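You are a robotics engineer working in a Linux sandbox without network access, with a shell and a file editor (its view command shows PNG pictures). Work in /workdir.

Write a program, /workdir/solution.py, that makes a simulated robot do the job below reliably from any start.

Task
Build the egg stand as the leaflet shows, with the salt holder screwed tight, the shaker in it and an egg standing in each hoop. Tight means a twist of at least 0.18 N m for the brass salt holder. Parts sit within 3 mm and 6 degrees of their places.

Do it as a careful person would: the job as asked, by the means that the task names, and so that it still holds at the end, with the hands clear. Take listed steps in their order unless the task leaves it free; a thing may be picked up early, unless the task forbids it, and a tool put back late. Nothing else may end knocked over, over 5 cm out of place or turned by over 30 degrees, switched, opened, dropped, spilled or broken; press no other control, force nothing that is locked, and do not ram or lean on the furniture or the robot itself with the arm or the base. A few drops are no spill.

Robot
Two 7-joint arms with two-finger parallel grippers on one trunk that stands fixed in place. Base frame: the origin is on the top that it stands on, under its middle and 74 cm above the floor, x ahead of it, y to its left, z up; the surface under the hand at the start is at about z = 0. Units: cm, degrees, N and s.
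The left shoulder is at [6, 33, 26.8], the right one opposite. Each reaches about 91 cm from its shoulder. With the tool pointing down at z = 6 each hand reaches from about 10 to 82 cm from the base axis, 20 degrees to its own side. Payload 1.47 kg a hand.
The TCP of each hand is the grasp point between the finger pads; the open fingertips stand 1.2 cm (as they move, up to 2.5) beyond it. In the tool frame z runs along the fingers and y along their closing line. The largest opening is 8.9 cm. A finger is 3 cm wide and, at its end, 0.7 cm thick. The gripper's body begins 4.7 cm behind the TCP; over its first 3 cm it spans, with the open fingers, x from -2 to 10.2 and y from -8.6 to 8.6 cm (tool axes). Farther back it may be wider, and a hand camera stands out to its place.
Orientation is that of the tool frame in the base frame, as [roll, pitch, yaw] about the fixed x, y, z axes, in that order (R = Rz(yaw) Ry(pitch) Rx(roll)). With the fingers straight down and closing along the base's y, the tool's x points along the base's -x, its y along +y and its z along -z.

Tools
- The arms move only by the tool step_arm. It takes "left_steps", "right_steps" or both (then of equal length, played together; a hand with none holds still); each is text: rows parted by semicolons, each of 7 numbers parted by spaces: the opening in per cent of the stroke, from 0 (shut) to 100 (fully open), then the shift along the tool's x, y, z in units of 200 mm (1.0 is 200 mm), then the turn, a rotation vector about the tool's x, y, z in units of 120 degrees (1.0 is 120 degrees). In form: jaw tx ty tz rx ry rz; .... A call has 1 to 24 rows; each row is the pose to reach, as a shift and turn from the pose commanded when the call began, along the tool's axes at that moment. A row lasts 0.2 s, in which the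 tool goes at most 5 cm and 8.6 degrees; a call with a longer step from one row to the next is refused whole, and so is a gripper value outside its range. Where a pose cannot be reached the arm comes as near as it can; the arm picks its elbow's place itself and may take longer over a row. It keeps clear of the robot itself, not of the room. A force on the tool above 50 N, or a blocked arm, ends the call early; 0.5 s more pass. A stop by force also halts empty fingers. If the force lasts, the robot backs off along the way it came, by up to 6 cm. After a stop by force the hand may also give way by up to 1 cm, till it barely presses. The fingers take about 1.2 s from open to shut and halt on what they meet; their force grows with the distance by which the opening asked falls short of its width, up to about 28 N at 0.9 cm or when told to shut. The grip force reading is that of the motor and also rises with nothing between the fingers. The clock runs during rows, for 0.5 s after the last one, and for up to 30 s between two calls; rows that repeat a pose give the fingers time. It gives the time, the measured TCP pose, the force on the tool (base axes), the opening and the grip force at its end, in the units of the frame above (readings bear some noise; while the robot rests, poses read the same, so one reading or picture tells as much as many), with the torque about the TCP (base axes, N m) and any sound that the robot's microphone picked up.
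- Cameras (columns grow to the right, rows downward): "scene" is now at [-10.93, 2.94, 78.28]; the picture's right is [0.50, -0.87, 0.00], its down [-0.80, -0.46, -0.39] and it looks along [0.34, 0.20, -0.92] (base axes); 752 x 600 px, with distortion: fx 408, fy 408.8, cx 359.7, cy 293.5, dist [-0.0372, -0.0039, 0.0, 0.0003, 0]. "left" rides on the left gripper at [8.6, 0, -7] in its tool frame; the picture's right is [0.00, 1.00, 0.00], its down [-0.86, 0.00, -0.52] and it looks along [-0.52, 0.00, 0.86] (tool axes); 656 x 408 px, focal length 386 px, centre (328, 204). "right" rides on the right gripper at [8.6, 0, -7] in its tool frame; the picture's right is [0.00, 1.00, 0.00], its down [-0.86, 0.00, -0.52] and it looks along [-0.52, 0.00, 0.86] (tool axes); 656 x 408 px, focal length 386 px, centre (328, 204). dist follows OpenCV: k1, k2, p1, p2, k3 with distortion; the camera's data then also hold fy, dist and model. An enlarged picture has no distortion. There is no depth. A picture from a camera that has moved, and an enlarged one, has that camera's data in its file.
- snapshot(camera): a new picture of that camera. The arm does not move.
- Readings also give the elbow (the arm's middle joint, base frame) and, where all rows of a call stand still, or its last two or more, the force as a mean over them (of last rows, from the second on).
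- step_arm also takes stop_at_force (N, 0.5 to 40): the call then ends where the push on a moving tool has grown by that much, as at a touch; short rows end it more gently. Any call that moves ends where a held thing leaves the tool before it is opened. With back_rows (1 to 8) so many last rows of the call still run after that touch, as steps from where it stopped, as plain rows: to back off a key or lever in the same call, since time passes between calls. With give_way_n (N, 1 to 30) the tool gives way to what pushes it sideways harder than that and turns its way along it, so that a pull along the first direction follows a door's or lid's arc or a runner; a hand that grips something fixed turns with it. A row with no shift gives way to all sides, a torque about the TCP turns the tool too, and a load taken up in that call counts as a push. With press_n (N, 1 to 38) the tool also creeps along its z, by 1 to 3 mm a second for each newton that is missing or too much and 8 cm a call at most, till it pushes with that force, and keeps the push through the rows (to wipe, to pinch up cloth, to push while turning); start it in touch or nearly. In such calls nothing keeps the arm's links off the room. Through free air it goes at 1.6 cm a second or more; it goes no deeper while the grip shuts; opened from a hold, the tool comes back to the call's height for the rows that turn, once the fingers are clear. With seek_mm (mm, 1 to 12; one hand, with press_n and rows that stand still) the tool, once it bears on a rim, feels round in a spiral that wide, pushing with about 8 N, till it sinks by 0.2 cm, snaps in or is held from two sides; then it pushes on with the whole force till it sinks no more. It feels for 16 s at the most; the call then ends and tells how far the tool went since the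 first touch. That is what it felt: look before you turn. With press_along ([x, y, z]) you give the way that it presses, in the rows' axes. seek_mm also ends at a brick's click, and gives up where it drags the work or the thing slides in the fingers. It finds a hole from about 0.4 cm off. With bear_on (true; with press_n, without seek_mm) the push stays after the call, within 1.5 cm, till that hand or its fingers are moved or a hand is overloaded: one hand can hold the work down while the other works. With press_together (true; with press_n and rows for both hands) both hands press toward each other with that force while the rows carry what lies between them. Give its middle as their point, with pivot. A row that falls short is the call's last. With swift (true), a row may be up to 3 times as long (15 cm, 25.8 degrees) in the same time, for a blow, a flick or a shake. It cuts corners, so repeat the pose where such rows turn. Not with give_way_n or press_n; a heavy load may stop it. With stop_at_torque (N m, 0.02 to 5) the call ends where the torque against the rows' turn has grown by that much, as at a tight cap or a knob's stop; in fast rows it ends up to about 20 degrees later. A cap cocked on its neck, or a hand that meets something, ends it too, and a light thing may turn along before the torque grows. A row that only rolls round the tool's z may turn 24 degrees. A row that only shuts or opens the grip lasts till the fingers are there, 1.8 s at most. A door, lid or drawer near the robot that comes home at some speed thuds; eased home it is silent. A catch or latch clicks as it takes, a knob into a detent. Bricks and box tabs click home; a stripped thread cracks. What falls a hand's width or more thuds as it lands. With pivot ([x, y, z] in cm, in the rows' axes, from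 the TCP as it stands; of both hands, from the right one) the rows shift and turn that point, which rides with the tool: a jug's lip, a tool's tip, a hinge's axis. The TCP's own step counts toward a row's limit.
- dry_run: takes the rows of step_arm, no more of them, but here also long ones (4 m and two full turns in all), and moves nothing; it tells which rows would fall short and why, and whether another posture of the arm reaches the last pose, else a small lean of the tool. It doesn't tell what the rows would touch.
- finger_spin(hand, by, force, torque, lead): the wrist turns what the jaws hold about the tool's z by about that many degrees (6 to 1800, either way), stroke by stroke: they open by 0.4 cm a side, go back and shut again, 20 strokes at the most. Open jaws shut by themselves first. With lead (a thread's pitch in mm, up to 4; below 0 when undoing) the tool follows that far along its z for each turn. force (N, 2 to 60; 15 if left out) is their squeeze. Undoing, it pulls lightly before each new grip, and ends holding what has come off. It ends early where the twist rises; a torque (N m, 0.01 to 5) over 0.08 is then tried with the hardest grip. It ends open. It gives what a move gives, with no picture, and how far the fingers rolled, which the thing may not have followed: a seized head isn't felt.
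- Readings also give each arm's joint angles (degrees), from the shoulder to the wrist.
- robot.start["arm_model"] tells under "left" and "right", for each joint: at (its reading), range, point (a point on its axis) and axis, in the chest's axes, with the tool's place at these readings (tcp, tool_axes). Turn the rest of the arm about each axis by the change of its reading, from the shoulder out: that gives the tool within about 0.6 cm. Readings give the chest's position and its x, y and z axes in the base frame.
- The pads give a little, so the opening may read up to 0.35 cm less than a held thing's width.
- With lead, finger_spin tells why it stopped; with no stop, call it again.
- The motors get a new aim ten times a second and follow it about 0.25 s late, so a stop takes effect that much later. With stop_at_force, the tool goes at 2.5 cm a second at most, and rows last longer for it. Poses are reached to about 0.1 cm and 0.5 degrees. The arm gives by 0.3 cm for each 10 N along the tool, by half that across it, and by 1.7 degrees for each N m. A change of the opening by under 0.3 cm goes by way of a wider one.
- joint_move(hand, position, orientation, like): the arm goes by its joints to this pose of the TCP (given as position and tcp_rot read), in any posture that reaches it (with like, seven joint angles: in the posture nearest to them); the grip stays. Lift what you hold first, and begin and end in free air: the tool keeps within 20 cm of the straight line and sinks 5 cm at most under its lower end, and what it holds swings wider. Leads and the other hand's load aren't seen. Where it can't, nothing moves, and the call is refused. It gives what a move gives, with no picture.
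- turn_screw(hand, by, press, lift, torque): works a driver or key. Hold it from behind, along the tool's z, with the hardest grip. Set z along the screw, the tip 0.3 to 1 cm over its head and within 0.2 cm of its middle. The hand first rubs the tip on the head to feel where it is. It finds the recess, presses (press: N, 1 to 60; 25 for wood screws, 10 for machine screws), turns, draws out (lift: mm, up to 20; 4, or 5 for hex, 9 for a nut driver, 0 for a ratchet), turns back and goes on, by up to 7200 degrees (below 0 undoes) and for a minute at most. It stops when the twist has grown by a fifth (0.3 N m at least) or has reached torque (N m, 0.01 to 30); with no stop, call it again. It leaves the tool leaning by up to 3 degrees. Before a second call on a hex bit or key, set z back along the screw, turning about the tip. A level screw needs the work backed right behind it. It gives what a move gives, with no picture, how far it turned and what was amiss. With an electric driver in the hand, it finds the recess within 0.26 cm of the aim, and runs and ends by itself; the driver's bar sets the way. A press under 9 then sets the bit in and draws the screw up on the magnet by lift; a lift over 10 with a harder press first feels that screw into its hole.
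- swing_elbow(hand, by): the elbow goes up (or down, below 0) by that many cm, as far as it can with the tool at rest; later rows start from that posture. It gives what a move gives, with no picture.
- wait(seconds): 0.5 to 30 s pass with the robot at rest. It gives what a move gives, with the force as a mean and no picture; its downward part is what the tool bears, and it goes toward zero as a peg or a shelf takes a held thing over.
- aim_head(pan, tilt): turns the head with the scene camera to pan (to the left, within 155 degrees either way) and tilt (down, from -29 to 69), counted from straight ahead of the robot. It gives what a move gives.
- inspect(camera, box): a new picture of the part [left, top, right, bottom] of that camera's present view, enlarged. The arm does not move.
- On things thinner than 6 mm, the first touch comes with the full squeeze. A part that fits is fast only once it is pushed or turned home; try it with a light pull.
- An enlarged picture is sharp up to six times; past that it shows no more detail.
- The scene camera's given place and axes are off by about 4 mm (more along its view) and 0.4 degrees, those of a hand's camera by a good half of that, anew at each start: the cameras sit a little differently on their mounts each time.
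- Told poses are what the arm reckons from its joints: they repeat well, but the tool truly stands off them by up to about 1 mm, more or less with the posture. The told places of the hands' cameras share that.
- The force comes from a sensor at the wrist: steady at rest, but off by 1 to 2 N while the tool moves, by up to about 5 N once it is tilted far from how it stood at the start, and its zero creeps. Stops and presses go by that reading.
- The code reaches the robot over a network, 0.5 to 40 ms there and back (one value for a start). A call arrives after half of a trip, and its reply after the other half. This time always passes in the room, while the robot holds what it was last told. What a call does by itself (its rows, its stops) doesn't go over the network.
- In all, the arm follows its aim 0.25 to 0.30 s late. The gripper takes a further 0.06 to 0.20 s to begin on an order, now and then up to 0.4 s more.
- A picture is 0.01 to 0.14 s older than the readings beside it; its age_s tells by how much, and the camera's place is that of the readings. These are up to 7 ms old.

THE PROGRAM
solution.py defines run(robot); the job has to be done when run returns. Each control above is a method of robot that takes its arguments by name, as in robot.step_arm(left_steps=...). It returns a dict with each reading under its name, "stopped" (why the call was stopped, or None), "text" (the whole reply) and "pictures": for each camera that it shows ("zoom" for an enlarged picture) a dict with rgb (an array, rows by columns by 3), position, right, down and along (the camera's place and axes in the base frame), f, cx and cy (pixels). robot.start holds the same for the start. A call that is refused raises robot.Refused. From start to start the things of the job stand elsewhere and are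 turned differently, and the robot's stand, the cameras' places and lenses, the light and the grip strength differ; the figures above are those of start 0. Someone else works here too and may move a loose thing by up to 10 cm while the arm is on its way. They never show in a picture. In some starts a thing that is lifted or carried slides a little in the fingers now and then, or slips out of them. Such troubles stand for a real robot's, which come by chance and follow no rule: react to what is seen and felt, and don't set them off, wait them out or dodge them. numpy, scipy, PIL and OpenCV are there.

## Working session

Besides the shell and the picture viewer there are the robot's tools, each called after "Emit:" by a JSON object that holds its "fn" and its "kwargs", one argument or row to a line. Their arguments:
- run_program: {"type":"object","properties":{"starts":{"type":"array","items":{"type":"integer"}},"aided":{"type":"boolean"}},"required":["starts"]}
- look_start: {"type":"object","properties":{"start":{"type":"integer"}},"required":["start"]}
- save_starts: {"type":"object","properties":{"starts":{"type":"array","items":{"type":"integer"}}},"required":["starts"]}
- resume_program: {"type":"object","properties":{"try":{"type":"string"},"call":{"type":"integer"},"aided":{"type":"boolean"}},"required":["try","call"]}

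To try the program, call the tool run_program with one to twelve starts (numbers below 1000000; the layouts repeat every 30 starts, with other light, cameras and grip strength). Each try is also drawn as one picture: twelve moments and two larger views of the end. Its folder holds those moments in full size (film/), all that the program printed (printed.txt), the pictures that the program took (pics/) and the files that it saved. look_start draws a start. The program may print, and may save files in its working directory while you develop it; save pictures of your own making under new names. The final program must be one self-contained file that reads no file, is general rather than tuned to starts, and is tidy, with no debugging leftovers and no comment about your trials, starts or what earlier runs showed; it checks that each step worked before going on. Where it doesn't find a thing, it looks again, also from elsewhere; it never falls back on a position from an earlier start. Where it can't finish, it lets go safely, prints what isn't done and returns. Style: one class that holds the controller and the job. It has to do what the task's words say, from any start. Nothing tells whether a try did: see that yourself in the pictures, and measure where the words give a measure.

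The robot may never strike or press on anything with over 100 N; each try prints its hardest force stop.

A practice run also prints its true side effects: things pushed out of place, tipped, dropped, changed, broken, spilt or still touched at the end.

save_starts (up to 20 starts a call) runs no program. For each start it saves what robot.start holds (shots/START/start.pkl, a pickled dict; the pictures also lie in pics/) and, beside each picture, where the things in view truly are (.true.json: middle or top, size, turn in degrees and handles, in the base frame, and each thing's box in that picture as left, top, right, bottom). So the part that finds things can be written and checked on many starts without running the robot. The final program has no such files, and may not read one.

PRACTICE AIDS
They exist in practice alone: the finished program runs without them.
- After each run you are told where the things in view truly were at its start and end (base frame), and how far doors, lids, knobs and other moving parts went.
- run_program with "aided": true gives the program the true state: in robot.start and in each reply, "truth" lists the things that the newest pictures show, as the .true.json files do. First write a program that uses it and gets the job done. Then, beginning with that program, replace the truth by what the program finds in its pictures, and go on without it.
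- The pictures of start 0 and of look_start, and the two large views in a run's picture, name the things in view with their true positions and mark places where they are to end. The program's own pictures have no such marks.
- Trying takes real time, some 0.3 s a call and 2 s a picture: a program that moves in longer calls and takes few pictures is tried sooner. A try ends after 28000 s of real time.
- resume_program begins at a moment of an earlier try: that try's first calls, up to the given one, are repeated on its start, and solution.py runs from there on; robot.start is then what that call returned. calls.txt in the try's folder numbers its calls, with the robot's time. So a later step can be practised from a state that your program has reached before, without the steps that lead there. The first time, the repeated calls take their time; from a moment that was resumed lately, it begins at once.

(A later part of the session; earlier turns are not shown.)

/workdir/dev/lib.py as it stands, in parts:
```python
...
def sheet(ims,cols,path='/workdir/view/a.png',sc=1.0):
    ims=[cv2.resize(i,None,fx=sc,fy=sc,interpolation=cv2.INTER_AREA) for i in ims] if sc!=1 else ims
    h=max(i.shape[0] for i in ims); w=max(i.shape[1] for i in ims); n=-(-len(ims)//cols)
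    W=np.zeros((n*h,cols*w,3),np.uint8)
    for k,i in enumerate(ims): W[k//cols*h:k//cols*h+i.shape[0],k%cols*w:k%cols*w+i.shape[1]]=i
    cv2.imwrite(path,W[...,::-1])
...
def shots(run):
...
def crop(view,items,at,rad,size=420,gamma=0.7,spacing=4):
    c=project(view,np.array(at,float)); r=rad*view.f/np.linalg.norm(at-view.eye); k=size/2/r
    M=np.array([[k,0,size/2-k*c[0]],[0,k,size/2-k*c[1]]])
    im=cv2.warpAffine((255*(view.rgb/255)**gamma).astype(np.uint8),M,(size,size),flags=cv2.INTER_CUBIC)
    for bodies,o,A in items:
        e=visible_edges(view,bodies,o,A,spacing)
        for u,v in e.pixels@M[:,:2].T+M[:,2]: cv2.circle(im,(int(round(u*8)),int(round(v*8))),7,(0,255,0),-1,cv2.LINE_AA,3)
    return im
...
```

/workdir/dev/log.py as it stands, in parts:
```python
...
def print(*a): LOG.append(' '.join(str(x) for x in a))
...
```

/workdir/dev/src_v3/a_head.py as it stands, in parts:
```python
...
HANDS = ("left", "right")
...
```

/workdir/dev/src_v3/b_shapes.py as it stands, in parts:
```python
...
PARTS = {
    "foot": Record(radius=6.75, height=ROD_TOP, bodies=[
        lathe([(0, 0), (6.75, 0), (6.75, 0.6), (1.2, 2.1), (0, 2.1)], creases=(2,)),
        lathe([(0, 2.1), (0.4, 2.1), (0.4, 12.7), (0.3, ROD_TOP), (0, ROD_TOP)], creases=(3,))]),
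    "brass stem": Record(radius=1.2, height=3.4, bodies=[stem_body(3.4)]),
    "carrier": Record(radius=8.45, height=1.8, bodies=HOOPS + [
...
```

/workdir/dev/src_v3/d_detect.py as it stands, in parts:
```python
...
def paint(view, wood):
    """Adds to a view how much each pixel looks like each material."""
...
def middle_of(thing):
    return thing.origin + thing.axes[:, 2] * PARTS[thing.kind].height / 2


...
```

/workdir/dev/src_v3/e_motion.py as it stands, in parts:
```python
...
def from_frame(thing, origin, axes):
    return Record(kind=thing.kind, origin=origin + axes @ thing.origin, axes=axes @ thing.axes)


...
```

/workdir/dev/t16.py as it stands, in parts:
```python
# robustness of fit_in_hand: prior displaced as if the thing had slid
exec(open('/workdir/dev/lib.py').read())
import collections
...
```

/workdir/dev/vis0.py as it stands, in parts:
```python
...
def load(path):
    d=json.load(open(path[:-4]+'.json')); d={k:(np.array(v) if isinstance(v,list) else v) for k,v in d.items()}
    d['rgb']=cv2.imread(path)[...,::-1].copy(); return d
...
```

```bash
cd /workdir && cat src/c_vision.py; cat dev/lib.py
```

```text
# ---------------------------------------------------------------- pictures

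CAMERA_PLACE = np.array([8.6, 0.0, -7.0])
CAMERA_AXES = np.array([[0.0, -0.8563, -0.5165], [1.0, 0.0, 0.0], [0.0, -0.5165, 0.8563]])
CAMERA_SIZE, CAMERA_FOCAL = np.array([656, 408]), 386.0


def fingertip(width):
    """How far the fingertips stand beyond the TCP at this opening."""
    return math.sqrt(5.5 ** 2 - (width / 2 - 0.9) ** 2) - 3.0


def make_view(picture, tcp, tool, width, mount):
    """A picture with its camera's pose, put right by mount (shift and turn in the camera's axes)."""
    axes = Rotation.from_matrix(np.stack([picture[k] for k in ("right", "down", "along")], 1)).as_matrix()
    tone = cv2.GaussianBlur(np.log(picture["rgb"].astype(np.float32) + 20), (0, 0), 1.0)
    grey = tone.mean(2, keepdims=True)
    view = Record(rgb=picture["rgb"], tone=grey + 2.0 * (tone - grey), f=picture["f"], tcp=tcp, tool=tool,
                  centre=np.array([picture["cx"], picture["cy"]]) - 0.5, size=np.array(tone.shape[1::-1]),
                  told=(np.array(picture["position"], float), axes), width=width, blocked_by=())
    set_mount(view, mount)
    return view


def set_mount(view, mount):
    eye, axes = view.told
    view.eye, view.axes = eye + axes @ mount[:3], axes @ turn(mount[3:])


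def project(view, points):
    local = (points - view.eye) @ view.axes
    return view.centre + view.f * local[..., :2] / np.maximum(local[..., 2:], 1e-3)


def ray(view, pixels):
    flat = (np.asarray(pixels, float) - view.centre) / view.f
    return unit(np.concatenate([flat, np.ones_like(flat[..., :1])], -1) @ view.axes.T)


def on_level(view, pixels, z):
    """Where the rays through these pixels come down to height z."""
    way = ray(view, pixels)
    return view.eye + way * ((z - view.eye[2]) / np.minimum(way[..., 2], -1e-3))[..., None]


def behind_fingers(view, points):
    eye = view.tool.T @ (view.eye - view.tcp)
    way = (points - view.eye) @ view.tool
    way = np.where(np.abs(way) < 1e-9, 1e-9, way)
    tip, gap = fingertip(view.width), view.width / 2
    hidden = np.zeros(points.shape[:-1], bool)
    for half, inner, outer, end in ((1.75, gap - 0.1, gap + 0.85, tip + 0.15), (1.1, gap, gap + 1.55, tip - 0.7),
                                    (1.8, gap - 0.1, gap + 2.4, tip - 3.5)):
        for side in (1, -1):
            t = (np.array([[-half, side * inner, -6.0], [half, side * outer, end]]) - eye) / way[..., None, :]
            enter, leave = t.min(-2).max(-1), t.max(-2).min(-1)
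            hidden |= (enter < leave) & (enter < 1.0) & (leave > 0.0)
    return hidden


def in_sight(view, points, border=3):
    pixels = project(view, points)
    shown = np.all((pixels > border) & (pixels < view.size - 1 - border), -1) & ~behind_fingers(view, points)
    for *centre, radius in view.blocked_by:
        way, to_ball = points - view.eye, np.array(centre) - view.eye
        nearest = np.clip(way @ to_ball / np.sum(way ** 2, -1), 0.0, 1.0)
        shown &= np.linalg.norm(way * nearest[..., None] - to_ball, axis=-1) > radius
    return shown


def past(view, balls):
    """The same view, without what lies behind some balls."""
    return Record(**{**vars(view), "blocked_by": balls})


def sample(image, pixels):
    """The image's values at any array of pixel places."""
    flat = pixels.reshape(-1, 2).astype(np.float32)
    padded = np.zeros(((len(flat) // 512 + 1) * 512, 2), np.float32)
    padded[:len(flat)] = flat
    values = cv2.remap(image, padded.reshape(-1, 512, 2), None, cv2.INTER_LINEAR, borderMode=cv2.BORDER_REPLICATE)
    return values.reshape(len(padded), *image.shape[2:])[:len(flat)].reshape(pixels.shape[:-1] + image.shape[2:])


# ---------------------------------------------------------------- fitting shapes to edges

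def visible_edges(view, bodies, origin, axes, spacing=5.0):
    """Edge points of a part in a view: place, direction across the edge, pixel, and pixels per cm."""
    gap = max(spacing * np.linalg.norm(origin - view.eye) / view.f, 0.06)
    points, along = part_edges(bodies, origin, axes, view.eye, gap)
    keep = in_sight(view, points)
    points, along = points[keep], along[keep]
    across = unit(np.cross(along, points - view.eye))
    pixels = project(view, points)
    run = unit(project(view, points + 0.01 * along) - pixels)
    normal = run[:, ::-1] * [1, -1]
    scale = np.sum((project(view, points + 0.01 * across) - pixels) * normal, 1) / 0.01
    return Record(points=points, across=across, pixels=pixels, run=run, normal=normal * np.sign(scale)[:, None],
                  scale=np.abs(scale))


def edge_profiles(view, edges, reach):
    """Edge strength along each point's normal, for whole pixel offsets from -reach to reach."""
    steps = np.arange(-reach - 1, reach + 2)
    pixels = (edges.pixels[:, None, None] + edges.normal[:, None, None] * steps[:, None, None]
              + edges.run[:, None, None] * np.array([-2.0, 0.0, 2.0])[:, None])
    tone = sample(view.tone, pixels).mean(2)
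    return np.linalg.norm(tone[:, 2:] - tone[:, :-2], axis=-1)


def nearest_edges(view, edges, reach):
    """Offset in pixels from each point to the best edge near it, and that edge's clearness (0 to 1)."""
    strength = edge_profiles(view, edges, reach + 1)
    inner = strength[:, 1:-1]
    steps = np.arange(-reach, reach + 1)
    peak = (inner >= strength[:, :-2]) & (inner >= strength[:, 2:])
    best = np.argmax(peak * np.sqrt(inner) * np.exp(-0.8 * (steps / reach) ** 2), 1)
    rows = np.arange(len(best))
    before, here, after = (strength[rows, best + k] for k in range(3))
    offset = steps[best] + (0.5 * (after - before) / np.maximum(2 * here - before - after, 1e-6)).clip(-0.5, 0.5)
    return offset, peak[rows, best] * np.clip((here - 0.04) / 0.12, 0.0, 1.0)


def best_shift(view, bodies, origin, axes, span):
    """Slides a part's edges over the picture by up to span cm; gives the best pixel shift and its score."""
    edges = visible_edges(view, bodies, origin, axes, spacing=8.0)
    if len(edges.points) < 8:
        return np.zeros(2), 0.0
    shrink = max(1.0, np.median(edges.scale) / 25.0)
    tone = cv2.resize(view.tone, None, fx=1 / shrink, fy=1 / shrink, interpolation=cv2.INTER_AREA)
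    reach = int(span * np.median(edges.scale) / shrink) + 1
    slopes = [np.pad(cv2.Sobel(tone, cv2.CV_32F, *d) / 4, ((reach + 1,) * 2, (reach + 1,) * 2, (0, 0)))
              for d in ((1, 0), (0, 1))]
    score = np.zeros((2 * reach + 1, 2 * reach + 1), np.float32)
    for (u, v), normal in zip(np.round((edges.pixels + 0.5) / shrink - 0.5).astype(int) + 1, edges.normal):
        dx, dy = (s[v:v + 2 * reach + 1, u:u + 2 * reach + 1] for s in slopes)
        across = np.linalg.norm(dx * normal[0] + dy * normal[1], axis=-1)
        along = np.linalg.norm(dx * normal[1] - dy * normal[0], axis=-1)
        score += np.clip((across - along) / 0.25, 0.0, 1.0)
    row, col = np.unravel_index(np.argmax(score), score.shape)
    return (np.array([col, row]) - reach) * shrink, float(score[row, col]) / len(edges.points)


def fit_shape(views, bodies, origin, axes, spread, reach=0.4, frame=np.eye(3), pivot=0.0, mount=None):
    """Moves a part until its edges lie on those in the views.

    spread gives how far it may be off: three shifts and three turns about the axes of frame, the
    turns about the point pivot cm up its axis. With a mount, that is refined too, in place.
    Gives origin, axes and the share of the edge points that found an edge.
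    """
    sigma = np.array(spread, float).clip(1e-4)
    if mount is not None:
        sigma = np.concatenate([sigma, [0.3, 0.3, 0.3, 0.4, 0.4, 0.4]])
    state = np.zeros(len(sigma))
    middle, first_axes, support = origin + pivot * axes[:, 2], axes, 0.0
    for window in np.geomspace(reach, min(reach, 0.04), 6):
        rows, misses, weights, widths = [], [], [], []
        for view in views:
            edges = visible_edges(view, bodies, origin, axes)
            if len(edges.points) < 4:
                continue
            pixels = max(2, int(round(window * np.median(edges.scale))))
            offset, clearness = nearest_edges(view, edges, pixels)
            row = [edges.across @ frame,
                   np.radians(np.cross(edges.points - origin - pivot * axes[:, 2], edges.across)) @ frame]
            if mount is not None:
                row += [-edges.across @ view.axes,
                        -np.radians(np.cross(edges.points - view.eye, edges.across)) @ view.axes]
            rows.append(np.hstack(row))
            misses.append(offset / edges.scale)
            weights.append(clearness)
            widths.append(max(1.0, pixels / 3) / edges.scale)
        if not rows:
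            return origin, axes, 0.0
        rows, misses, weights, widths = (np.concatenate(a) for a in (rows, misses, weights, widths))
        step = np.zeros(len(sigma))
        for slack in (4.0, 2.0, 1.0, 1.0):
            fitting = 1 / (1 + ((misses - rows @ step) / (slack * widths)) ** 2) ** 2
            weighted = rows.T * (0.2 * weights * fitting / widths ** 2)
            step = np.linalg.solve(weighted @ rows + np.diag(sigma ** -2.0), weighted @ misses - state / sigma ** 2)
        support = float(np.mean(weights * (np.abs(misses - rows @ step) < 1.5 * widths)))
        state += step
        axes = turn(frame @ state[3:6]) @ first_axes
        origin = middle + frame @ state[:3] - pivot * axes[:, 2]
        if mount is not None:
            mount += step[6:]
            for view in views:
                set_mount(view, mount)
    return origin, axes, support


def search_shape(views, bodies, origin, axes, twists, span, spread, frame=np.eye(3), pivot=0.0):
    """Like fit_shape, for a part that may have turned by any of twists and shifted by up to span."""
    view, middle, guesses = views[0], origin + pivot * axes[:, 2], []
    ways = frame * np.array(spread[:3])
    slope = (project(view, middle + 0.01 * ways.T) - project(view, middle)).T / 0.01
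    for twist in twists:
        turned = turn(twist) @ axes
        shift, score = best_shift(view, bodies, middle - pivot * turned[:, 2], turned, span)
        move = ways @ slope.T @ np.linalg.solve(slope @ slope.T + np.eye(2), shift)
        guesses.append((score, middle + move - pivot * turned[:, 2], turned))
    guesses.sort(key=lambda guess: -guess[0])
    return max((fit_shape(views, bodies, *guess[1:], spread, 0.4, frame, pivot) for guess in guesses[:3]),
               key=lambda fit: fit[2])
import glob,json,sys,pickle,os
src=''.join(open(f).read() for f in sorted(glob.glob('/workdir/src/[a-e]_*.py')))
exec(compile(src,'lib_src','exec'))
np.set_printoptions(precision=3,suppress=True,linewidth=170)
def loadpic(path):
    d=json.load(open(path[:-4]+'.json')); d={k:(np.array(v) if isinstance(v,list) else v) for k,v in d.items()}
    d['rgb']=cv2.imread(path)[...,::-1].copy(); return d
def loadview(path,width=8.89,mount=np.zeros(6)):
    p=loadpic(path); A=np.stack([p[k] for k in ('right','down','along')],1); R=Rotation.from_matrix(A@CAMERA_AXES.T).as_matrix()
    return make_view(p,p['position']-R@CAMERA_PLACE,R,width,mount)
def draw(view,items,img=None,spacing=5):
    im=(255*(view.rgb/255)**0.75).astype(np.uint8).copy() if img is None else img
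    for bodies,o,A in items:
        e=visible_edges(view,bodies,o,A,spacing)
        for u,v in e.pixels: cv2.circle(im,(int(round(u*8)),int(round(v*8))),6,(0,255,0),-1,cv2.LINE_AA,3)
    return im
def sheet(ims,cols,path='/workdir/view/a.png',sc=1.0):
    ims=[cv2.resize(i,None,fx=sc,fy=sc,interpolation=cv2.INTER_AREA) for i in ims] if sc!=1 else ims
    h=max(i.shape[0] for i in ims); w=max(i.shape[1] for i in ims); n=-(-len(ims)//cols)
    W=np.zeros((n*h,cols*w,3),np.uint8)
    for k,i in enumerate(ims): W[k//cols*h:k//cols*h+i.shape[0],k%cols*w:k%cols*w+i.shape[1]]=i
    cv2.imwrite(path,W[...,::-1])
NAMES={'egg stand foot':'foot','short brass stem':'brass stem','egg carrier':'carrier','long black stem':'black stem','brass salt holder':'holder','blue salt shaker':'shaker','boiled egg':'egg'}
def surveys(pat='runs/*/survey.pkl'):
    for f in sorted(glob.glob('/workdir/'+pat)):
        d=pickle.load(open(f,'rb')); s=int(f.split('start')[-1].split('/')[0]); T=[]
        for t in d['truth']:
            if not any(u['name']==t['name'] and flat_distance(u['centre'],t['centre'])<1 for u in T): T.append(t)
        vs=[]
        for v in d['views']:
            w=make_view(v['pic'],np.array(v['tcp']),Rotation.from_euler('xyz',v['rot'],degrees=True).as_matrix(),8.89,np.zeros(6)); w.hand=v['hand']; w.q=v['q']; vs.append(w)
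        yield s,vs,T,d
def shots(run):
    out=[]
    for d in pickle.load(open(glob.glob(f'/workdir/runs/{run}*/shots.pkl')[0],'rb')):
        v=make_view(d['pic'],d['tcp'],d['tool'],d['width'],d['mount']); v.d=Record(**d)
        for k in ('held','stand'):
            if d[k]: setattr(v.d,k,Record(**d[k]))
        v.d.fitted=[Record(**t) for t in d['fitted']]; v.d.loose=[Record(**t) for t in d['loose']]
        out.append(v)
    return out
def crop(view,items,at,rad,size=420,gamma=0.7,spacing=4):
    c=project(view,np.array(at,float)); r=rad*view.f/np.linalg.norm(at-view.eye); k=size/2/r
    M=np.array([[k,0,size/2-k*c[0]],[0,k,size/2-k*c[1]]])
    im=cv2.warpAffine((255*(view.rgb/255)**gamma).astype(np.uint8),M,(size,size),flags=cv2.INTER_CUBIC)
    for bodies,o,A in items:
        e=visible_edges(view,bodies,o,A,spacing)
        for u,v in e.pixels@M[:,:2].T+M[:,2]: cv2.circle(im,(int(round(u*8)),int(round(v*8))),7,(0,255,0),-1,cv2.LINE_AA,3)
    return im
def thing_from(t):
    k=NAMES[t['name']]; A=turn(t['yaw']*UP)
    if t['tilt']>5: A=turn(t['yaw']*UP)@turn([0,t['tilt'],0.])
    off=t['tilt']>5 or t['centre'][2]>3.1 and k=='egg'
    return Record(kind=k,axes=A,origin=np.array(t['centre'])*[1,1,1 if off else 0]-(A[:,2]*PARTS[k].height/2 if off else 0))
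def calibrated(only=()):
    for s,vs,T,d in surveys():
        if only and s not in only: continue
        path=f'/tmp/mount{s}.pkl'
        if os.path.exists(path): M=pickle.load(open(path,'rb'))
        else:
            th=[thing_from(t) for t in T if t['name'] in NAMES and t['tilt']<5]
            B=[Record(**{**vars(b),'at':t.origin+t.axes@b.at}) for t in th for b in PARTS[t.kind].bodies]; M={}
            for h in HANDS:
                M[h]=np.zeros(6)
                for reach in (1.0,0.4): fit_shape([v for v in vs if v.hand==h],B,np.zeros(3),np.eye(3),[0.03]*3+[0]*3,reach,mount=M[h])
            pickle.dump(M,open(path,'wb'))
        for h in HANDS:
            w=table_colour([v for v in vs if v.hand==h])
            for v in vs:
                if v.hand==h: paint(v,w); set_mount(v,M[h])
        yield s,vs,T,d
```

```bash
cd /workdir && cat src/d_detect.py
```

```text
# ---------------------------------------------------------------- finding things

LEAFLET_WIDTH, LEAFLET_DEPTH, LEAFLET_HEIGHT, LEAFLET_LEAN = 42.0, 19.3, 26.5, 14.1
SHOULDERS = np.array([[6.0, 33.0, 0.0], [6.0, -33.0, 0.0]])
MAP_CELL = 0.25
MAP = level_grid(np.arange(-14, 76, MAP_CELL), np.arange(-75, 90, MAP_CELL))
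COLOUR_OF = {"egg": "shell", "brass stem": "brass", "holder": "brass", "black stem": "dark", "shaker": "steel",
             "foot": "steel", "carrier": "steel"}


def ramp(x, start, end):
    return np.clip((x - start) / (end - start), 0.0, 1.0)


def disc(outer, inner=-1.0):
    """An averaging kernel on the map: a disc or a ring."""
    steps = np.arange(-int(outer / MAP_CELL), int(outer / MAP_CELL) + 1) * MAP_CELL
    radius = np.hypot(*np.meshgrid(steps, steps))
    kernel = ((radius <= outer) & (radius > inner)).astype(np.float32)
    return kernel / kernel.sum()


def chroma(view):
    """Per pixel: log red over green, log green over blue, log green."""
    level = np.log(cv2.GaussianBlur(view.rgb.astype(np.float32), (0, 0), 1.0) + 4)
    return np.stack([level[..., 0] - level[..., 1], level[..., 1] - level[..., 2], level[..., 1]], -1)


def table_colour(views):
    """The wood's chroma as one camera sees it."""
    points = MAP[::6, ::6].reshape(-1, 3)
    points = points[(points[:, 0] > 0) & (points[:, 0] < 50)]
    seen = np.concatenate([sample(chroma(v), project(v, points[in_sight(v, points)])) for v in views])
    return np.median(seen[seen[:, 1] > np.median(seen[:, 1]) - 0.15], 0)


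def paint(view, wood):
    """Adds to a view how much each pixel looks like each material."""
    red, yellow, level = np.moveaxis(chroma(view) - wood.astype(np.float32), -1, 0)
    hue = cv2.GaussianBlur(red - 0.55 * yellow, (0, 0), 1.0)
    plain = (np.abs(hue) < 0.045) & (np.abs(yellow) < 0.18)
    if plain.mean() > 0.2:
        hue -= np.median(hue[plain])
    table = ramp(np.abs(hue), 0.06, 0.03) * ramp(yellow, -0.22, -0.13) * ramp(yellow, 0.28, 0.16)
    window = (int(7.4 * view.f / view.eye[2]),) * 2
    weight, weighted = (cv2.blur(m, window) for m in (table + 1e-3, table * level))
    light = level - weighted / weight
    view.colours = {
        "table": table * ramp(light, -0.9, -0.6),
        "shell": ramp(hue, 0.025, 0.06) * ramp(hue, 0.3, 0.2) * ramp(yellow, -0.25, -0.15) * ramp(light, -1.2, -0.8),
        "brass": ramp(yellow, 0.14, 0.28) * ramp(hue, 0.06, 0.0) * ramp(red - 0.1 * yellow, -0.05, 0.02),
        "steel": ramp(yellow, -0.11, -0.22) * ramp(hue, 0.16, 0.1),
        "dark": ramp(light, -0.25, -0.6) * ramp(yellow, 0.35, 0.15) * ramp(hue, 0.15, 0.09)}


def leaflet_corners(leaflet):
    section = [(0, 0), (LEAFLET_DEPTH, 0), (LEAFLET_LEAN, LEAFLET_HEIGHT)]
    corners = [(back, side * LEAFLET_WIDTH / 2, z) for back, z in section for side in (1, -1)]
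    return leaflet.origin + np.array(corners) @ leaflet.axes.T


def seen_map(view, colour, z, leaflet=None):
    """One material's share over the map at height z, and where the view shows that map."""
    points = MAP + z * UP
    coarse = in_sight(view, points[::2, ::2]).astype(np.uint8)
    valid = cv2.resize(coarse, MAP.shape[1::-1], interpolation=cv2.INTER_NEAREST) > 0
    pixels = project(view, points)
    if leaflet is not None:
        corners = leaflet_corners(leaflet)
        if np.all((corners - view.eye) @ view.axes[:, 2] > 1.0):
            cover = np.zeros(view.size[::-1], np.float32)
            cv2.fillConvexPoly(cover, cv2.convexHull(project(view, corners).astype(np.int32)), 1.0)
            valid &= sample(cover, pixels) < 0.5
        back, side, _ = np.moveaxis((points - leaflet.origin) @ leaflet.axes, -1, 0)
        valid &= (back < 0) | (np.abs(side) > LEAFLET_WIDTH / 2)
    return sample(view.colours[colour], pixels) * valid, valid


def peaks(score, least, apart, most):
    """The highest places of a score over the map, as (score, place)."""
    top = (score >= ndimage.maximum_filter(score, int(2 * apart / MAP_CELL) + 1)) & (score > least)
    found = []
    for value, place in sorted(zip(score[top], MAP[top]), key=lambda item: -item[0]):
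        if len(found) < most and all(flat_distance(place, other) > apart for _, other in found):
            found.append((float(value), place))
    return found


def on_robot(places):
    near_arm = flat_distance(places[..., None, :], SHOULDERS).min(-1) < 6.5
    return near_arm | (flat_distance(places, np.zeros(3)) < 5.2)


def pooled_map(views, colour, z, leaflet=None):
    shares, valid = (np.array(a) for a in zip(*(seen_map(view, colour, z, leaflet) for view in views)))
    return (shares.sum(0) / valid.sum(0).clip(1)).astype(np.float32), valid.any(0)


def bare_table(views):
    """Where any view shows the table's wood, and where any view looks at all."""
    shares, valid = (np.array(a) for a in zip(*(seen_map(view, "table", 0.0) for view in views)))
    return shares.max(0), valid.any(0)


def find_leaflet(views, near):
    """The leaflet nearest to a place, found by its lower front edge and two ends."""
    bare, seen = bare_table(views)
    signed = ((0.5 - bare) * seen).astype(np.float32)
    steps = np.arange(-100, 101) * MAP_CELL
    grid = level_grid(steps, steps)
    best = (0.0, None)
    for yaw in np.arange(-20.0, 21.0, 2.0):
        back, side, _ = np.moveaxis(grid @ turn(yaw * UP), -1, 0)
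        inside = (back > 0) & (back < 3) & (np.abs(side) < LEAFLET_WIDTH / 2)
        around = (back > -2) & (back < 3) & (np.abs(side) < LEAFLET_WIDTH / 2 + 2) & ~inside
        score = cv2.filter2D(signed, -1, (inside / inside.sum() - around / around.sum()).astype(np.float32))
        for value, place in peaks(score * (flat_distance(MAP, near) < 42), 0.5, 10.0, 1):
            if value > best[0]:
                best = (value, Record(origin=place, axes=turn(yaw * UP)))
    return best[1]


def candidates(views, kind, leaflet):
    """Places on the table where the colours suggest a part of this kind, each with a yaw."""
    part, colour = PARTS[kind], COLOUR_OF[kind]
    if kind == "foot":
        share, _ = pooled_map(views, colour, 0.5, leaflet)
        score = cv2.filter2D(share, -1, disc(6.4)) - cv2.filter2D(share, -1, disc(8.2, 7.1))
        return [(place, 0.0) for _, place in peaks(score * ~on_robot(MAP), 0.35, 6.0, 3)]
    if kind == "carrier":
        share, _ = pooled_map(views, colour, HOOP_HEIGHT, leaflet)
        hoop = cv2.filter2D(share, -1, disc(HOOP_OUTER, HOOP_INNER)) - cv2.filter2D(share, -1, disc(1.3))
        yaws = np.arange(0.0, 60.0, 3.0)
        scores = np.array([np.mean([np.roll(hoop, -np.round(p[:2] / MAP_CELL).astype(int), (0, 1))
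                                    for p in HOOP_PLACES @ turn(yaw * UP).T], 0) for yaw in yaws])
        return [(place, yaws[scores[(slice(None), *map_cell(place))].argmax()])
                for _, place in peaks(scores.max(0), 0.15, 6.0, 2)]
    found = []
    for view in views:
        share, valid = seen_map(view, colour, part.height / 2, leaflet)
        score = (cv2.filter2D(share, -1, disc(0.9 * part.radius))
                 - cv2.filter2D(share, -1, disc(2 * part.radius + 0.8, 1.4 * part.radius + 0.4)))
        found += peaks(score * valid * ~on_robot(MAP), 0.3, part.radius, 8 if kind == "egg" else 4)
    places = []
    for _, place in sorted(found, key=lambda item: -item[0]):
        if all(flat_distance(place, other) > 0.8 * part.radius for other in places):
            places.append(place)
    return [(place, 0.0) for place in places[:20 if kind == "egg" else 8]]


def map_cell(places):
    cells = np.round((places[..., :2] - MAP[0, 0, :2]) / MAP_CELL).astype(int)
    return tuple(np.moveaxis(cells.clip(0, np.array(MAP.shape[:2]) - 1), -1, 0))


def middle_of(thing):
    return thing.origin + thing.axes[:, 2] * PARTS[thing.kind].height / 2


def tilt_of(thing):
    return float(angle_between(thing.axes[:, 2], UP))


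def outline(thing, eye, count=32):
    """Points all round a thing's outline as seen from eye, and the outward direction at each."""
    r, h = PARTS[thing.kind].bodies[0].profile.T
    ways = heading(np.arange(25) * 15.0 + 7.0) @ shortest_turn(UP, middle_of(thing) - eye).T
    local = ways @ thing.axes
    corner = np.argmax(np.outer(flat_distance(local, np.zeros(3)), r) + np.outer(local[:, 2], h), 1)
    points = thing.origin + (unit(local * [1, 1, 0]) * r[corner, None] + UP * h[corner, None]) @ thing.axes.T
    gone = np.append(0.0, np.cumsum(np.linalg.norm(np.diff(points + 0.4 * ways, axis=0), axis=1)))
    even = np.linspace(0.0, gone[-1], count, endpoint=False)
    return (np.stack([np.interp(even, gone, column) for column in a.T], 1) for a in (points, ways))


def probes(view, thing):
    """Pixels inside a thing's outline and pixels just outside it; None if it is mostly out of sight."""
    if thing.kind == "carrier":
        ring, tops = heading(np.arange(12) * 30.0), HOOP_PLACES[:, None] + HOOP_HEIGHT * UP
        inner, outer = (thing.origin + (tops + radius * ring).reshape(-1, 3) @ thing.axes.T
                        for radius in ((HOOP_INNER + HOOP_OUTER) / 2, HOOP_INNER - 0.6))
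    else:
        points, ways = outline(thing, view.eye)
        inner, outer = np.concatenate([points - 0.35 * ways, (points[::2] + points.mean(0)) / 2]), points + 0.45 * ways
    shown = [in_sight(view, points) for points in (inner, outer)]
    if shown[0].mean() < (0.2 if len(view.blocked_by) else 0.5) or shown[1].mean() < 0.2:
        return None
    return project(view, inner[shown[0]]), project(view, outer[shown[1]])


def likeness(views, thing, shifts=np.zeros((1, 3)), apart=True):
    """How well the colours bear a thing out (0 to 1), for each shift of it; apart, they must end at its outline."""
    scores = []
    for view in views:
        pixels, share = probes(view, thing), view.colours[COLOUR_OF[thing.kind]]
        if pixels is not None:
            moves = (project(view, middle_of(thing) + shifts) - project(view, middle_of(thing)))[:, None]
            inside, around = (sample(share, p + moves).mean(1) for p in pixels)
            scores.append(inside - apart * around)
    return np.mean(scores, 0).clip(0) if scores else np.zeros(len(shifts))


def moved(thing, shift=np.zeros(3), twist=np.zeros(3)):
    """A thing turned about its middle by a rotation vector, and shifted."""
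    middle, rotation = middle_of(thing), turn(twist)
    origin = middle + shift + rotation @ (thing.origin - middle)
    return Record(**{**vars(thing), "origin": origin, "axes": rotation @ thing.axes})


def flipped(thing):
    return moved(thing, twist=180.0 * thing.axes[:, 0])


def resting_poses(kind, place, yaw):
    """The ways a part can rest with its middle over a place: standing first, then lying or upside down."""
    part = PARTS[kind]
    poses = [(turn(yaw * UP), part.height / 2)]
    if kind not in ("foot", "carrier"):
        ways = np.arange(0.0, 180.0 if "stem" in kind else 360.0, 30.0)
        leans = [(93.0 if kind == "egg" else 90.0, part.radius)] + [HOLDER_ON_NECK] * (kind == "holder")
        poses += [(turn(way * UP) @ turn([0.0, lean, 0.0]), z) for way in ways for lean, z in leans]
    if kind == "holder":
        poses.append((turn([180.0, 0.0, 0.0]), part.height / 2))
    return [Record(kind=kind, origin=np.array([*place[:2], z]) - axes[:, 2] * part.height / 2, axes=axes)
            for axes, z in poses]


def settle(views, thing, reach, free=False):
    """Fits a resting thing to the views and scores it; it keeps its height and lean unless free."""
    part = PARTS[thing.kind]
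    spin = 10.0 if thing.kind == "carrier" or 5.0 < tilt_of(thing) < 175.0 else 0.0
    spread = [1.0, 1.0, 0.5, 20.0, 20.0, 20.0] if free else [1.0, 1.0, 0.08, 0.0, 0.0, spin]
    origin, axes, support = fit_shape(views, part.bodies, thing.origin, thing.axes, spread, reach,
                                      pivot=part.height / 2)
    seen = Record(kind=thing.kind, origin=origin, axes=axes, support=support, studied=False)
    seen.score = math.sqrt(support) * float(likeness(views, seen)[0])
    return seen


def locate(views, poses, span=1.5):
    """The best fit among some poses of a part, each slid over the table by up to span; None if none shows."""
    steps = np.linspace(-span, span, 13)
    shifts = np.stack(np.meshgrid(steps, steps, [0.0]), -1).reshape(-1, 3)
    scores = np.array([likeness(views, pose, shifts) for pose in poses])
    scores[0] += 0.05
    order = [i for i in np.argsort(-scores.max(1))[:3] if scores[i].max() > max(0.3, scores.max() - 0.15)]
    fits = {i: settle(views, moved(poses[i], shifts[scores[i].argmax()]), 0.2 + span / 6) for i in order}
    return fits[max(fits, key=lambda i: fits[i].score + 0.05 * (i == 0))] if fits else None


def examine(views, thing):
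    """The pose of a thing that may lean any way, from close views."""
    leans = [np.eye(3)] + [turn(way * UP) @ turn([0.0, lean, 0.0])
                           for lean in (35.0, 65.0, 90.0, 120.0, 150.0) for way in range(0, 360, 45)]
    middle, half = middle_of(thing), PARTS[thing.kind].height / 2
    poses = [thing] + [Record(kind=thing.kind, origin=middle - half * axes[:, 2], axes=axes) for axes in leans]
    shifts = np.stack(np.meshgrid(*[np.linspace(-1.2, 1.2, 7)] * 3), -1).reshape(-1, 3)
    scores = np.array([likeness(views, pose, shifts) for pose in poses])
    starts = [thing] + [moved(poses[i], shifts[scores[i].argmax()]) for i in np.argsort(-scores.max(1))[:3]]
    best = max((settle(views, pose, 0.6, free=True) for pose in starts), key=lambda fit: fit.score)
    if thing.kind != "carrier":
        both = [settle(views, pose, 0.3, free=True) for pose in (best, flipped(best))]
        best = max(both, key=lambda fit: sum(settle([view], fit, 0.15, free=True).score for view in views))
    return flipped(best) if "stem" in thing.kind and tilt_of(best) > 90.0 else best


def blank_out(view, things):
    """Takes some things' pixels out of a view's colours."""
    for thing in things:
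        points, ways = outline(thing, view.eye)
        if np.all((points - view.eye) @ view.axes[:, 2] > 1.0):
            for share in view.colours.values():
                cv2.fillConvexPoly(share, project(view, points + 0.3 * ways).astype(np.int32), 0.0)


def recognise(views, kind, place, yaw):
    """The best resting pose of this kind of part near a place; None if the views deny it."""
    poses, showing, denials = resting_poses(kind, place, yaw), [], 0
    for view in views:
        pixels = probes(view, poses[0])
        if pixels is not None:
            share, table = (sample(view.colours[colour], pixels[0]).mean() for colour in (COLOUR_OF[kind], "table"))
            showing += [(share, view)] * bool(share > 0.25)
            denials += table > 0.85 and share < 0.1
    if denials >= len(showing):
        return None
    return locate([view for _, view in sorted(showing, key=lambda item: -item[0])[:3]], poses)


def overlap(a, b):
    """Whether two sightings claim the same room."""
    room = sum(min(PARTS[thing.kind].radius, 2.2) for thing in (a, b))
    return flat_distance(middle_of(a), middle_of(b)) < 0.8 * room


def find_things(views, kinds, leaflet):
    """All likely parts of these kinds in painted views, the surest first. Those far from the leaflet count less."""
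    found = [recognise(views, kind, place, yaw) for kind in kinds for place, yaw in candidates(views, kind, leaflet)]
    found, things = [thing for thing in found if thing is not None], []
    for thing in found if leaflet is not None else ():
        thing.score *= ramp(abs((middle_of(thing) - leaflet.origin) @ leaflet.axes[:, 1]), 62.0, 48.0)
    for thing in sorted(found, key=lambda thing: -thing.score):
        if thing.score > 0.25 and not any(overlap(thing, other) for other in things):
            things.append(thing)
    return things
```

```bash
cd /workdir && rm -f view/a.png && cat > dev/v355.py <<'EOF'
exec(open('/workdir/dev/lib.py').read())
S=shots('033_start355')
ims=[]
for v in S:
    if v.d.n in (83,87,95,99,286,328): 
        paint(v,v.d.wood); print(v.d.n,v.d.by,v.d.hand,v.d.wood)
        it=[]
        if v.d.held is not None:
            h=from_frame(v.d.held,v.tcp,v.tool); it=[(PARTS[h.kind].bodies,h.origin,h.axes)]
            ims.append(crop(v,it,middle_of(h),4,size=408))
        else:
            ims.append(v.rgb); ims.append(np.repeat((255*v.colours['shell']).astype(np.uint8)[...,None],3,2))
sheet(ims,2)
EOF
python3 dev/v355.py
```

```text
83 put left [0.228 0.441 5.273]
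87 come_over left [0.228 0.441 5.273]
95 ease_down left [0.228 0.441 5.273]
99 ease_down left [0.228 0.441 5.273]
286 put left [0.228 0.441 5.273]
328 put left [0.228 0.441 5.273]
```

View /workdir/view/a.png

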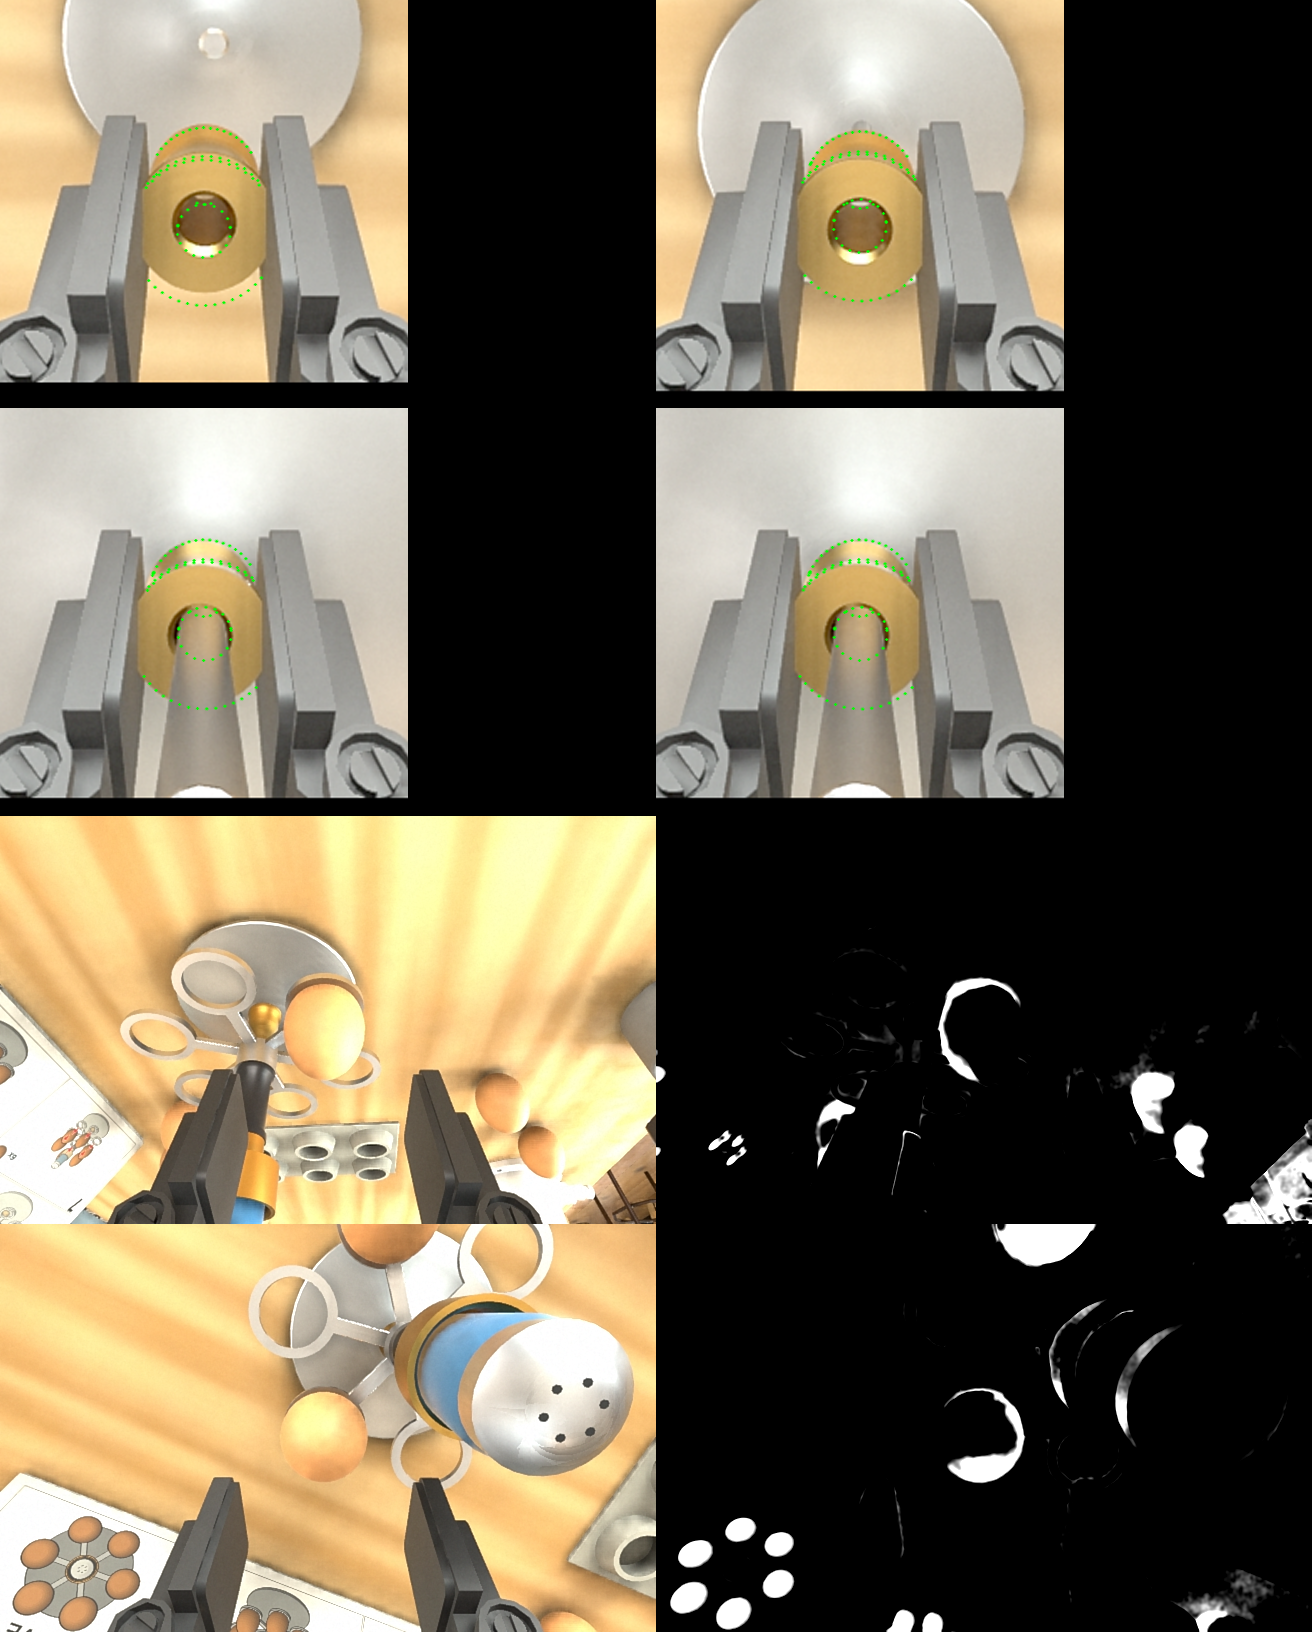

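```bash
cd /workdir && rm -f view/a.png && cat > dev/expo.py <<'EOF'
exec(open('/workdir/dev/lib.py').read())
rows=[]
for f in sorted(glob.glob('/workdir/runs/*/shots.pkl')):
    try: D=pickle.load(open(f,'rb'))
    except Exception as e: continue
    for h in HANDS:
        d=[x for x in D if x['hand']==h]
        w=[x['wood'] for x in d if x.get('wood') is not None]
        if not w: continue
        clip=np.mean([(x['pic']['rgb'][::4,::4,0]>250).mean() for x in d[:40]])
        rows.append((w[-1][2],clip,f.split('/')[-2],h,w[-1]))
rows.sort(key=lambda r:-r[0])
print(len(rows))
for r in rows[:16]+rows[-5:]: print(f'{r[0]:.2f} clip {r[1]:.2f}',r[2:])
print(np.percentile([r[0] for r in rows],[5,25,50,75,95]))
EOF
python3 dev/expo.py; sed -n 60,170p runs/032_start357/calls.txt | awk '{printf "%s:%s:%s ", $1,$2,$4}'; ls runs/032_start357/pics | head -60 | tr '\n' ' '; ls shots | wc -l
```

```text
196
5.27 clip 0.32 ('033_start355', 'left', array([0.228, 0.441, 5.273], dtype=float32))
5.00 clip 0.01 ('028_start130', 'left', array([0.242, 0.448, 4.997], dtype=float32))
4.92 clip 0.01 ('023_start258', 'right', array([0.112, 0.339, 4.924], dtype=float32))
4.92 clip 0.00 ('028_start127', 'right', array([0.17 , 0.361, 4.915], dtype=float32))
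4.91 clip 0.01 ('023_start261', 'right', array([0.199, 0.351, 4.911], dtype=float32))
4.89 clip 0.01 ('028_start137', 'right', array([0.188, 0.387, 4.895], dtype=float32))
4.89 clip 0.00 ('009_start22', 'right', array([0.197, 0.367, 4.893], dtype=float32))
4.89 clip 0.00 ('031_start171', 'left', array([0.255, 0.417, 4.887], dtype=float32))
4.89 clip 0.00 ('031_start197', 'right', array([0.178, 0.379, 4.887], dtype=float32))
4.88 clip 0.00 ('014_start3', 'right', array([0.112, 0.324, 4.88 ], dtype=float32))
4.87 clip 0.00 ('028_start127', 'left', array([0.177, 0.377, 4.872], dtype=float32))
4.87 clip 0.00 ('017_start24', 'left', array([0.217, 0.419, 4.871], dtype=float32))
4.87 clip 0.00 ('030_start143', 'left', array([0.214, 0.388, 4.869], dtype=float32))
4.86 clip 0.01 ('019_start155', 'right', array([0.214, 0.414, 4.864], dtype=float32))
4.86 clip 0.00 ('017_start24', 'right', array([0.244, 0.427, 4.863], dtype=float32))
4.86 clip 0.00 ('016_start13', 'left', array([0.177, 0.338, 4.862], dtype=float32))
4.50 clip 0.00 ('017_start21', 'left', array([0.309, 0.526, 4.504], dtype=float32))
4.50 clip 0.00 ('019_start131', 'right', array([0.2  , 0.364, 4.502], dtype=float32))
4.50 clip 0.00 ('028_start131', 'right', array([0.201, 0.364, 4.501], dtype=float32))
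4.50 clip 0.00 ('016_start15', 'left', array([0.302, 0.508, 4.499], dtype=float32))
4.48 clip 0.00 ('014_start1', 'left', array([0.232, 0.477, 4.479], dtype=float32))
[4.552 4.646 4.696 4.763 4.874]
60:118.4:snapshot 61:119.2:step_arm 62:120.3:wait 63:123.9:step_arm 64:124.9:wait 65:130.3:step_arm 66:131.3:wait 67:131.4:snapshot 68:132.4:step_arm 69:133.9:step_arm 70:134.9:wait 71:134.9:snapshot 72:136.0:step_arm 73:137.4:step_arm 74:138.5:wait 75:138.5:snapshot 76:139.6:step_arm 77:141.0:step_arm 78:142.1:wait 79:142.1:snapshot 80:143.2:step_arm 81:144.3:step_arm 82:145.4:wait 83:145.4:snapshot 84:146.5:step_arm 85:147.7:step_arm 86:148.7:wait 87:148.8:snapshot 88:150.3:step_arm 89:152.3:step_arm 90:153.5:step_arm 91:154.8:joint_move 92:154.8:snapshot 93:155.0:dry_run 94:156.7:step_arm 95:158.3:step_arm 96:158.4:snapshot 97:159.4:step_arm 98:160.5:wait 99:164.1:step_arm 100:165.1:wait 101:170.3:step_arm 102:172.0:step_arm 103:173.1:wait 104:173.1:snapshot 105:173.9:step_arm 106:175.8:step_arm 107:176.8:wait 108:176.8:snapshot 109:177.7:step_arm 110:179.6:step_arm 111:180.6:wait 112:180.7:snapshot 113:181.5:step_arm 114:183.7:step_arm 115:184.7:wait 116:184.8:snapshot 117:185.8:step_arm 118:188.3:step_arm 119:189.3:wait 120:189.3:snapshot 121:190.2:step_arm 122:192.6:step_arm 123:193.7:wait 124:193.7:snapshot 125:194.8:step_arm 126:196.8:step_arm 127:197.8:step_arm 128:199.2:joint_move 129:199.2:snapshot 130:199.3:dry_run 131:201.2:step_arm 132:202.8:step_arm 133:202.9:snapshot 134:203.7:step_arm 135:204.7:wait 136:208.6:step_arm 137:209.6:wait 138:214.8:step_arm 139:216.4:step_arm 140:217.4:wait 141:217.5:snapshot 142:218.4:step_arm 143:220.3:step_arm 144:221.3:wait 145:221.3:snapshot 146:222.4:step_arm 147:224.2:step_arm 148:225.2:wait 149:225.3:snapshot 150:226.4:step_arm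 151:228.9:step_arm 152:229.9:wait 153:229.9:snapshot 154:230.8:step_arm 155:233.2:step_arm 156:234.2:wait 157:234.3:snapshot 158:235.4:step_arm 159:238.1:step_arm 160:239.1:wait 161:239.1:snapshot 162:240.2:step_arm 163:242.3:step_arm 164:243.3:step_arm 165:244.9:joint_move 166:244.9:snapshot 167:247.0:step_arm 168:249.8:step_arm 169:249.8:snapshot 170:250.7:step_arm 000_left.json 000_left.png 000_right.json 000_right.png 000_scene.json 000_scene.png 009_left.json 009_left.png 011_left.json 011_left.png 015_left.json 015_left.png 017_left.json 017_left.png 025_right.json 025_right.png 028_right.json 028_right.png 030_right.json 030_right.png 033_right.json 033_right.png 035_right.json 035_right.png 038_right.json 038_right.png 047_left.json 047_left.png 049_left.json 049_left.png 053_left.json 053_left.png 058_left.json 058_left.png 070_left.json 070_left.png 075_left.json 075_left.png 083_left.json 083_left.png 088_left.json 088_left.png 092_left.json 092_left.png 097_left.json 097_left.png 101_left.json 101_left.png 106_left.json 106_left.png 111_left.json 111_left.png 116_left.json 116_left.png 125_left.json 125_left.png 130_left.json 130_left.png 134_left.json 134_left.png 30
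```

```bash
cd /workdir && rm -f view/a.png && python3 - <<'EOF'
exec(open('/workdir/dev/lib.py').read())
for d in sorted(glob.glob('runs/*')):
    fs=sorted(glob.glob(d+'/pics/000_*.png'))
    c=[(cv2.imread(f)[::4,::4,2]>250).mean() for f in fs]
    if c and max(c)>0.08: print(d,np.round(c,2))
fs=sorted(glob.glob('runs/032_start355/pics/*.png'))
sheet([cv2.resize(cv2.imread(f)[...,::-1],(492,306)) for f in fs[:12]],3); print([f[-14:] for f in fs[:12]])
EOF
```

```text
runs/016_start6 [0.   0.   0.08]
runs/030_start160 [0.   0.   0.09]
runs/031_start185 [0.   0.   0.09]
runs/032_start355 [0.25 0.   0.02]
runs/033_start355 [0.25 0.   0.02]
['s/000_left.png', '/000_right.png', '/000_scene.png', 's/009_left.png', 's/011_left.png', 's/015_left.png', 's/017_left.png', '/025_right.png', '/028_right.png', '/030_right.png', '/033_right.png', '/035_right.png']
```

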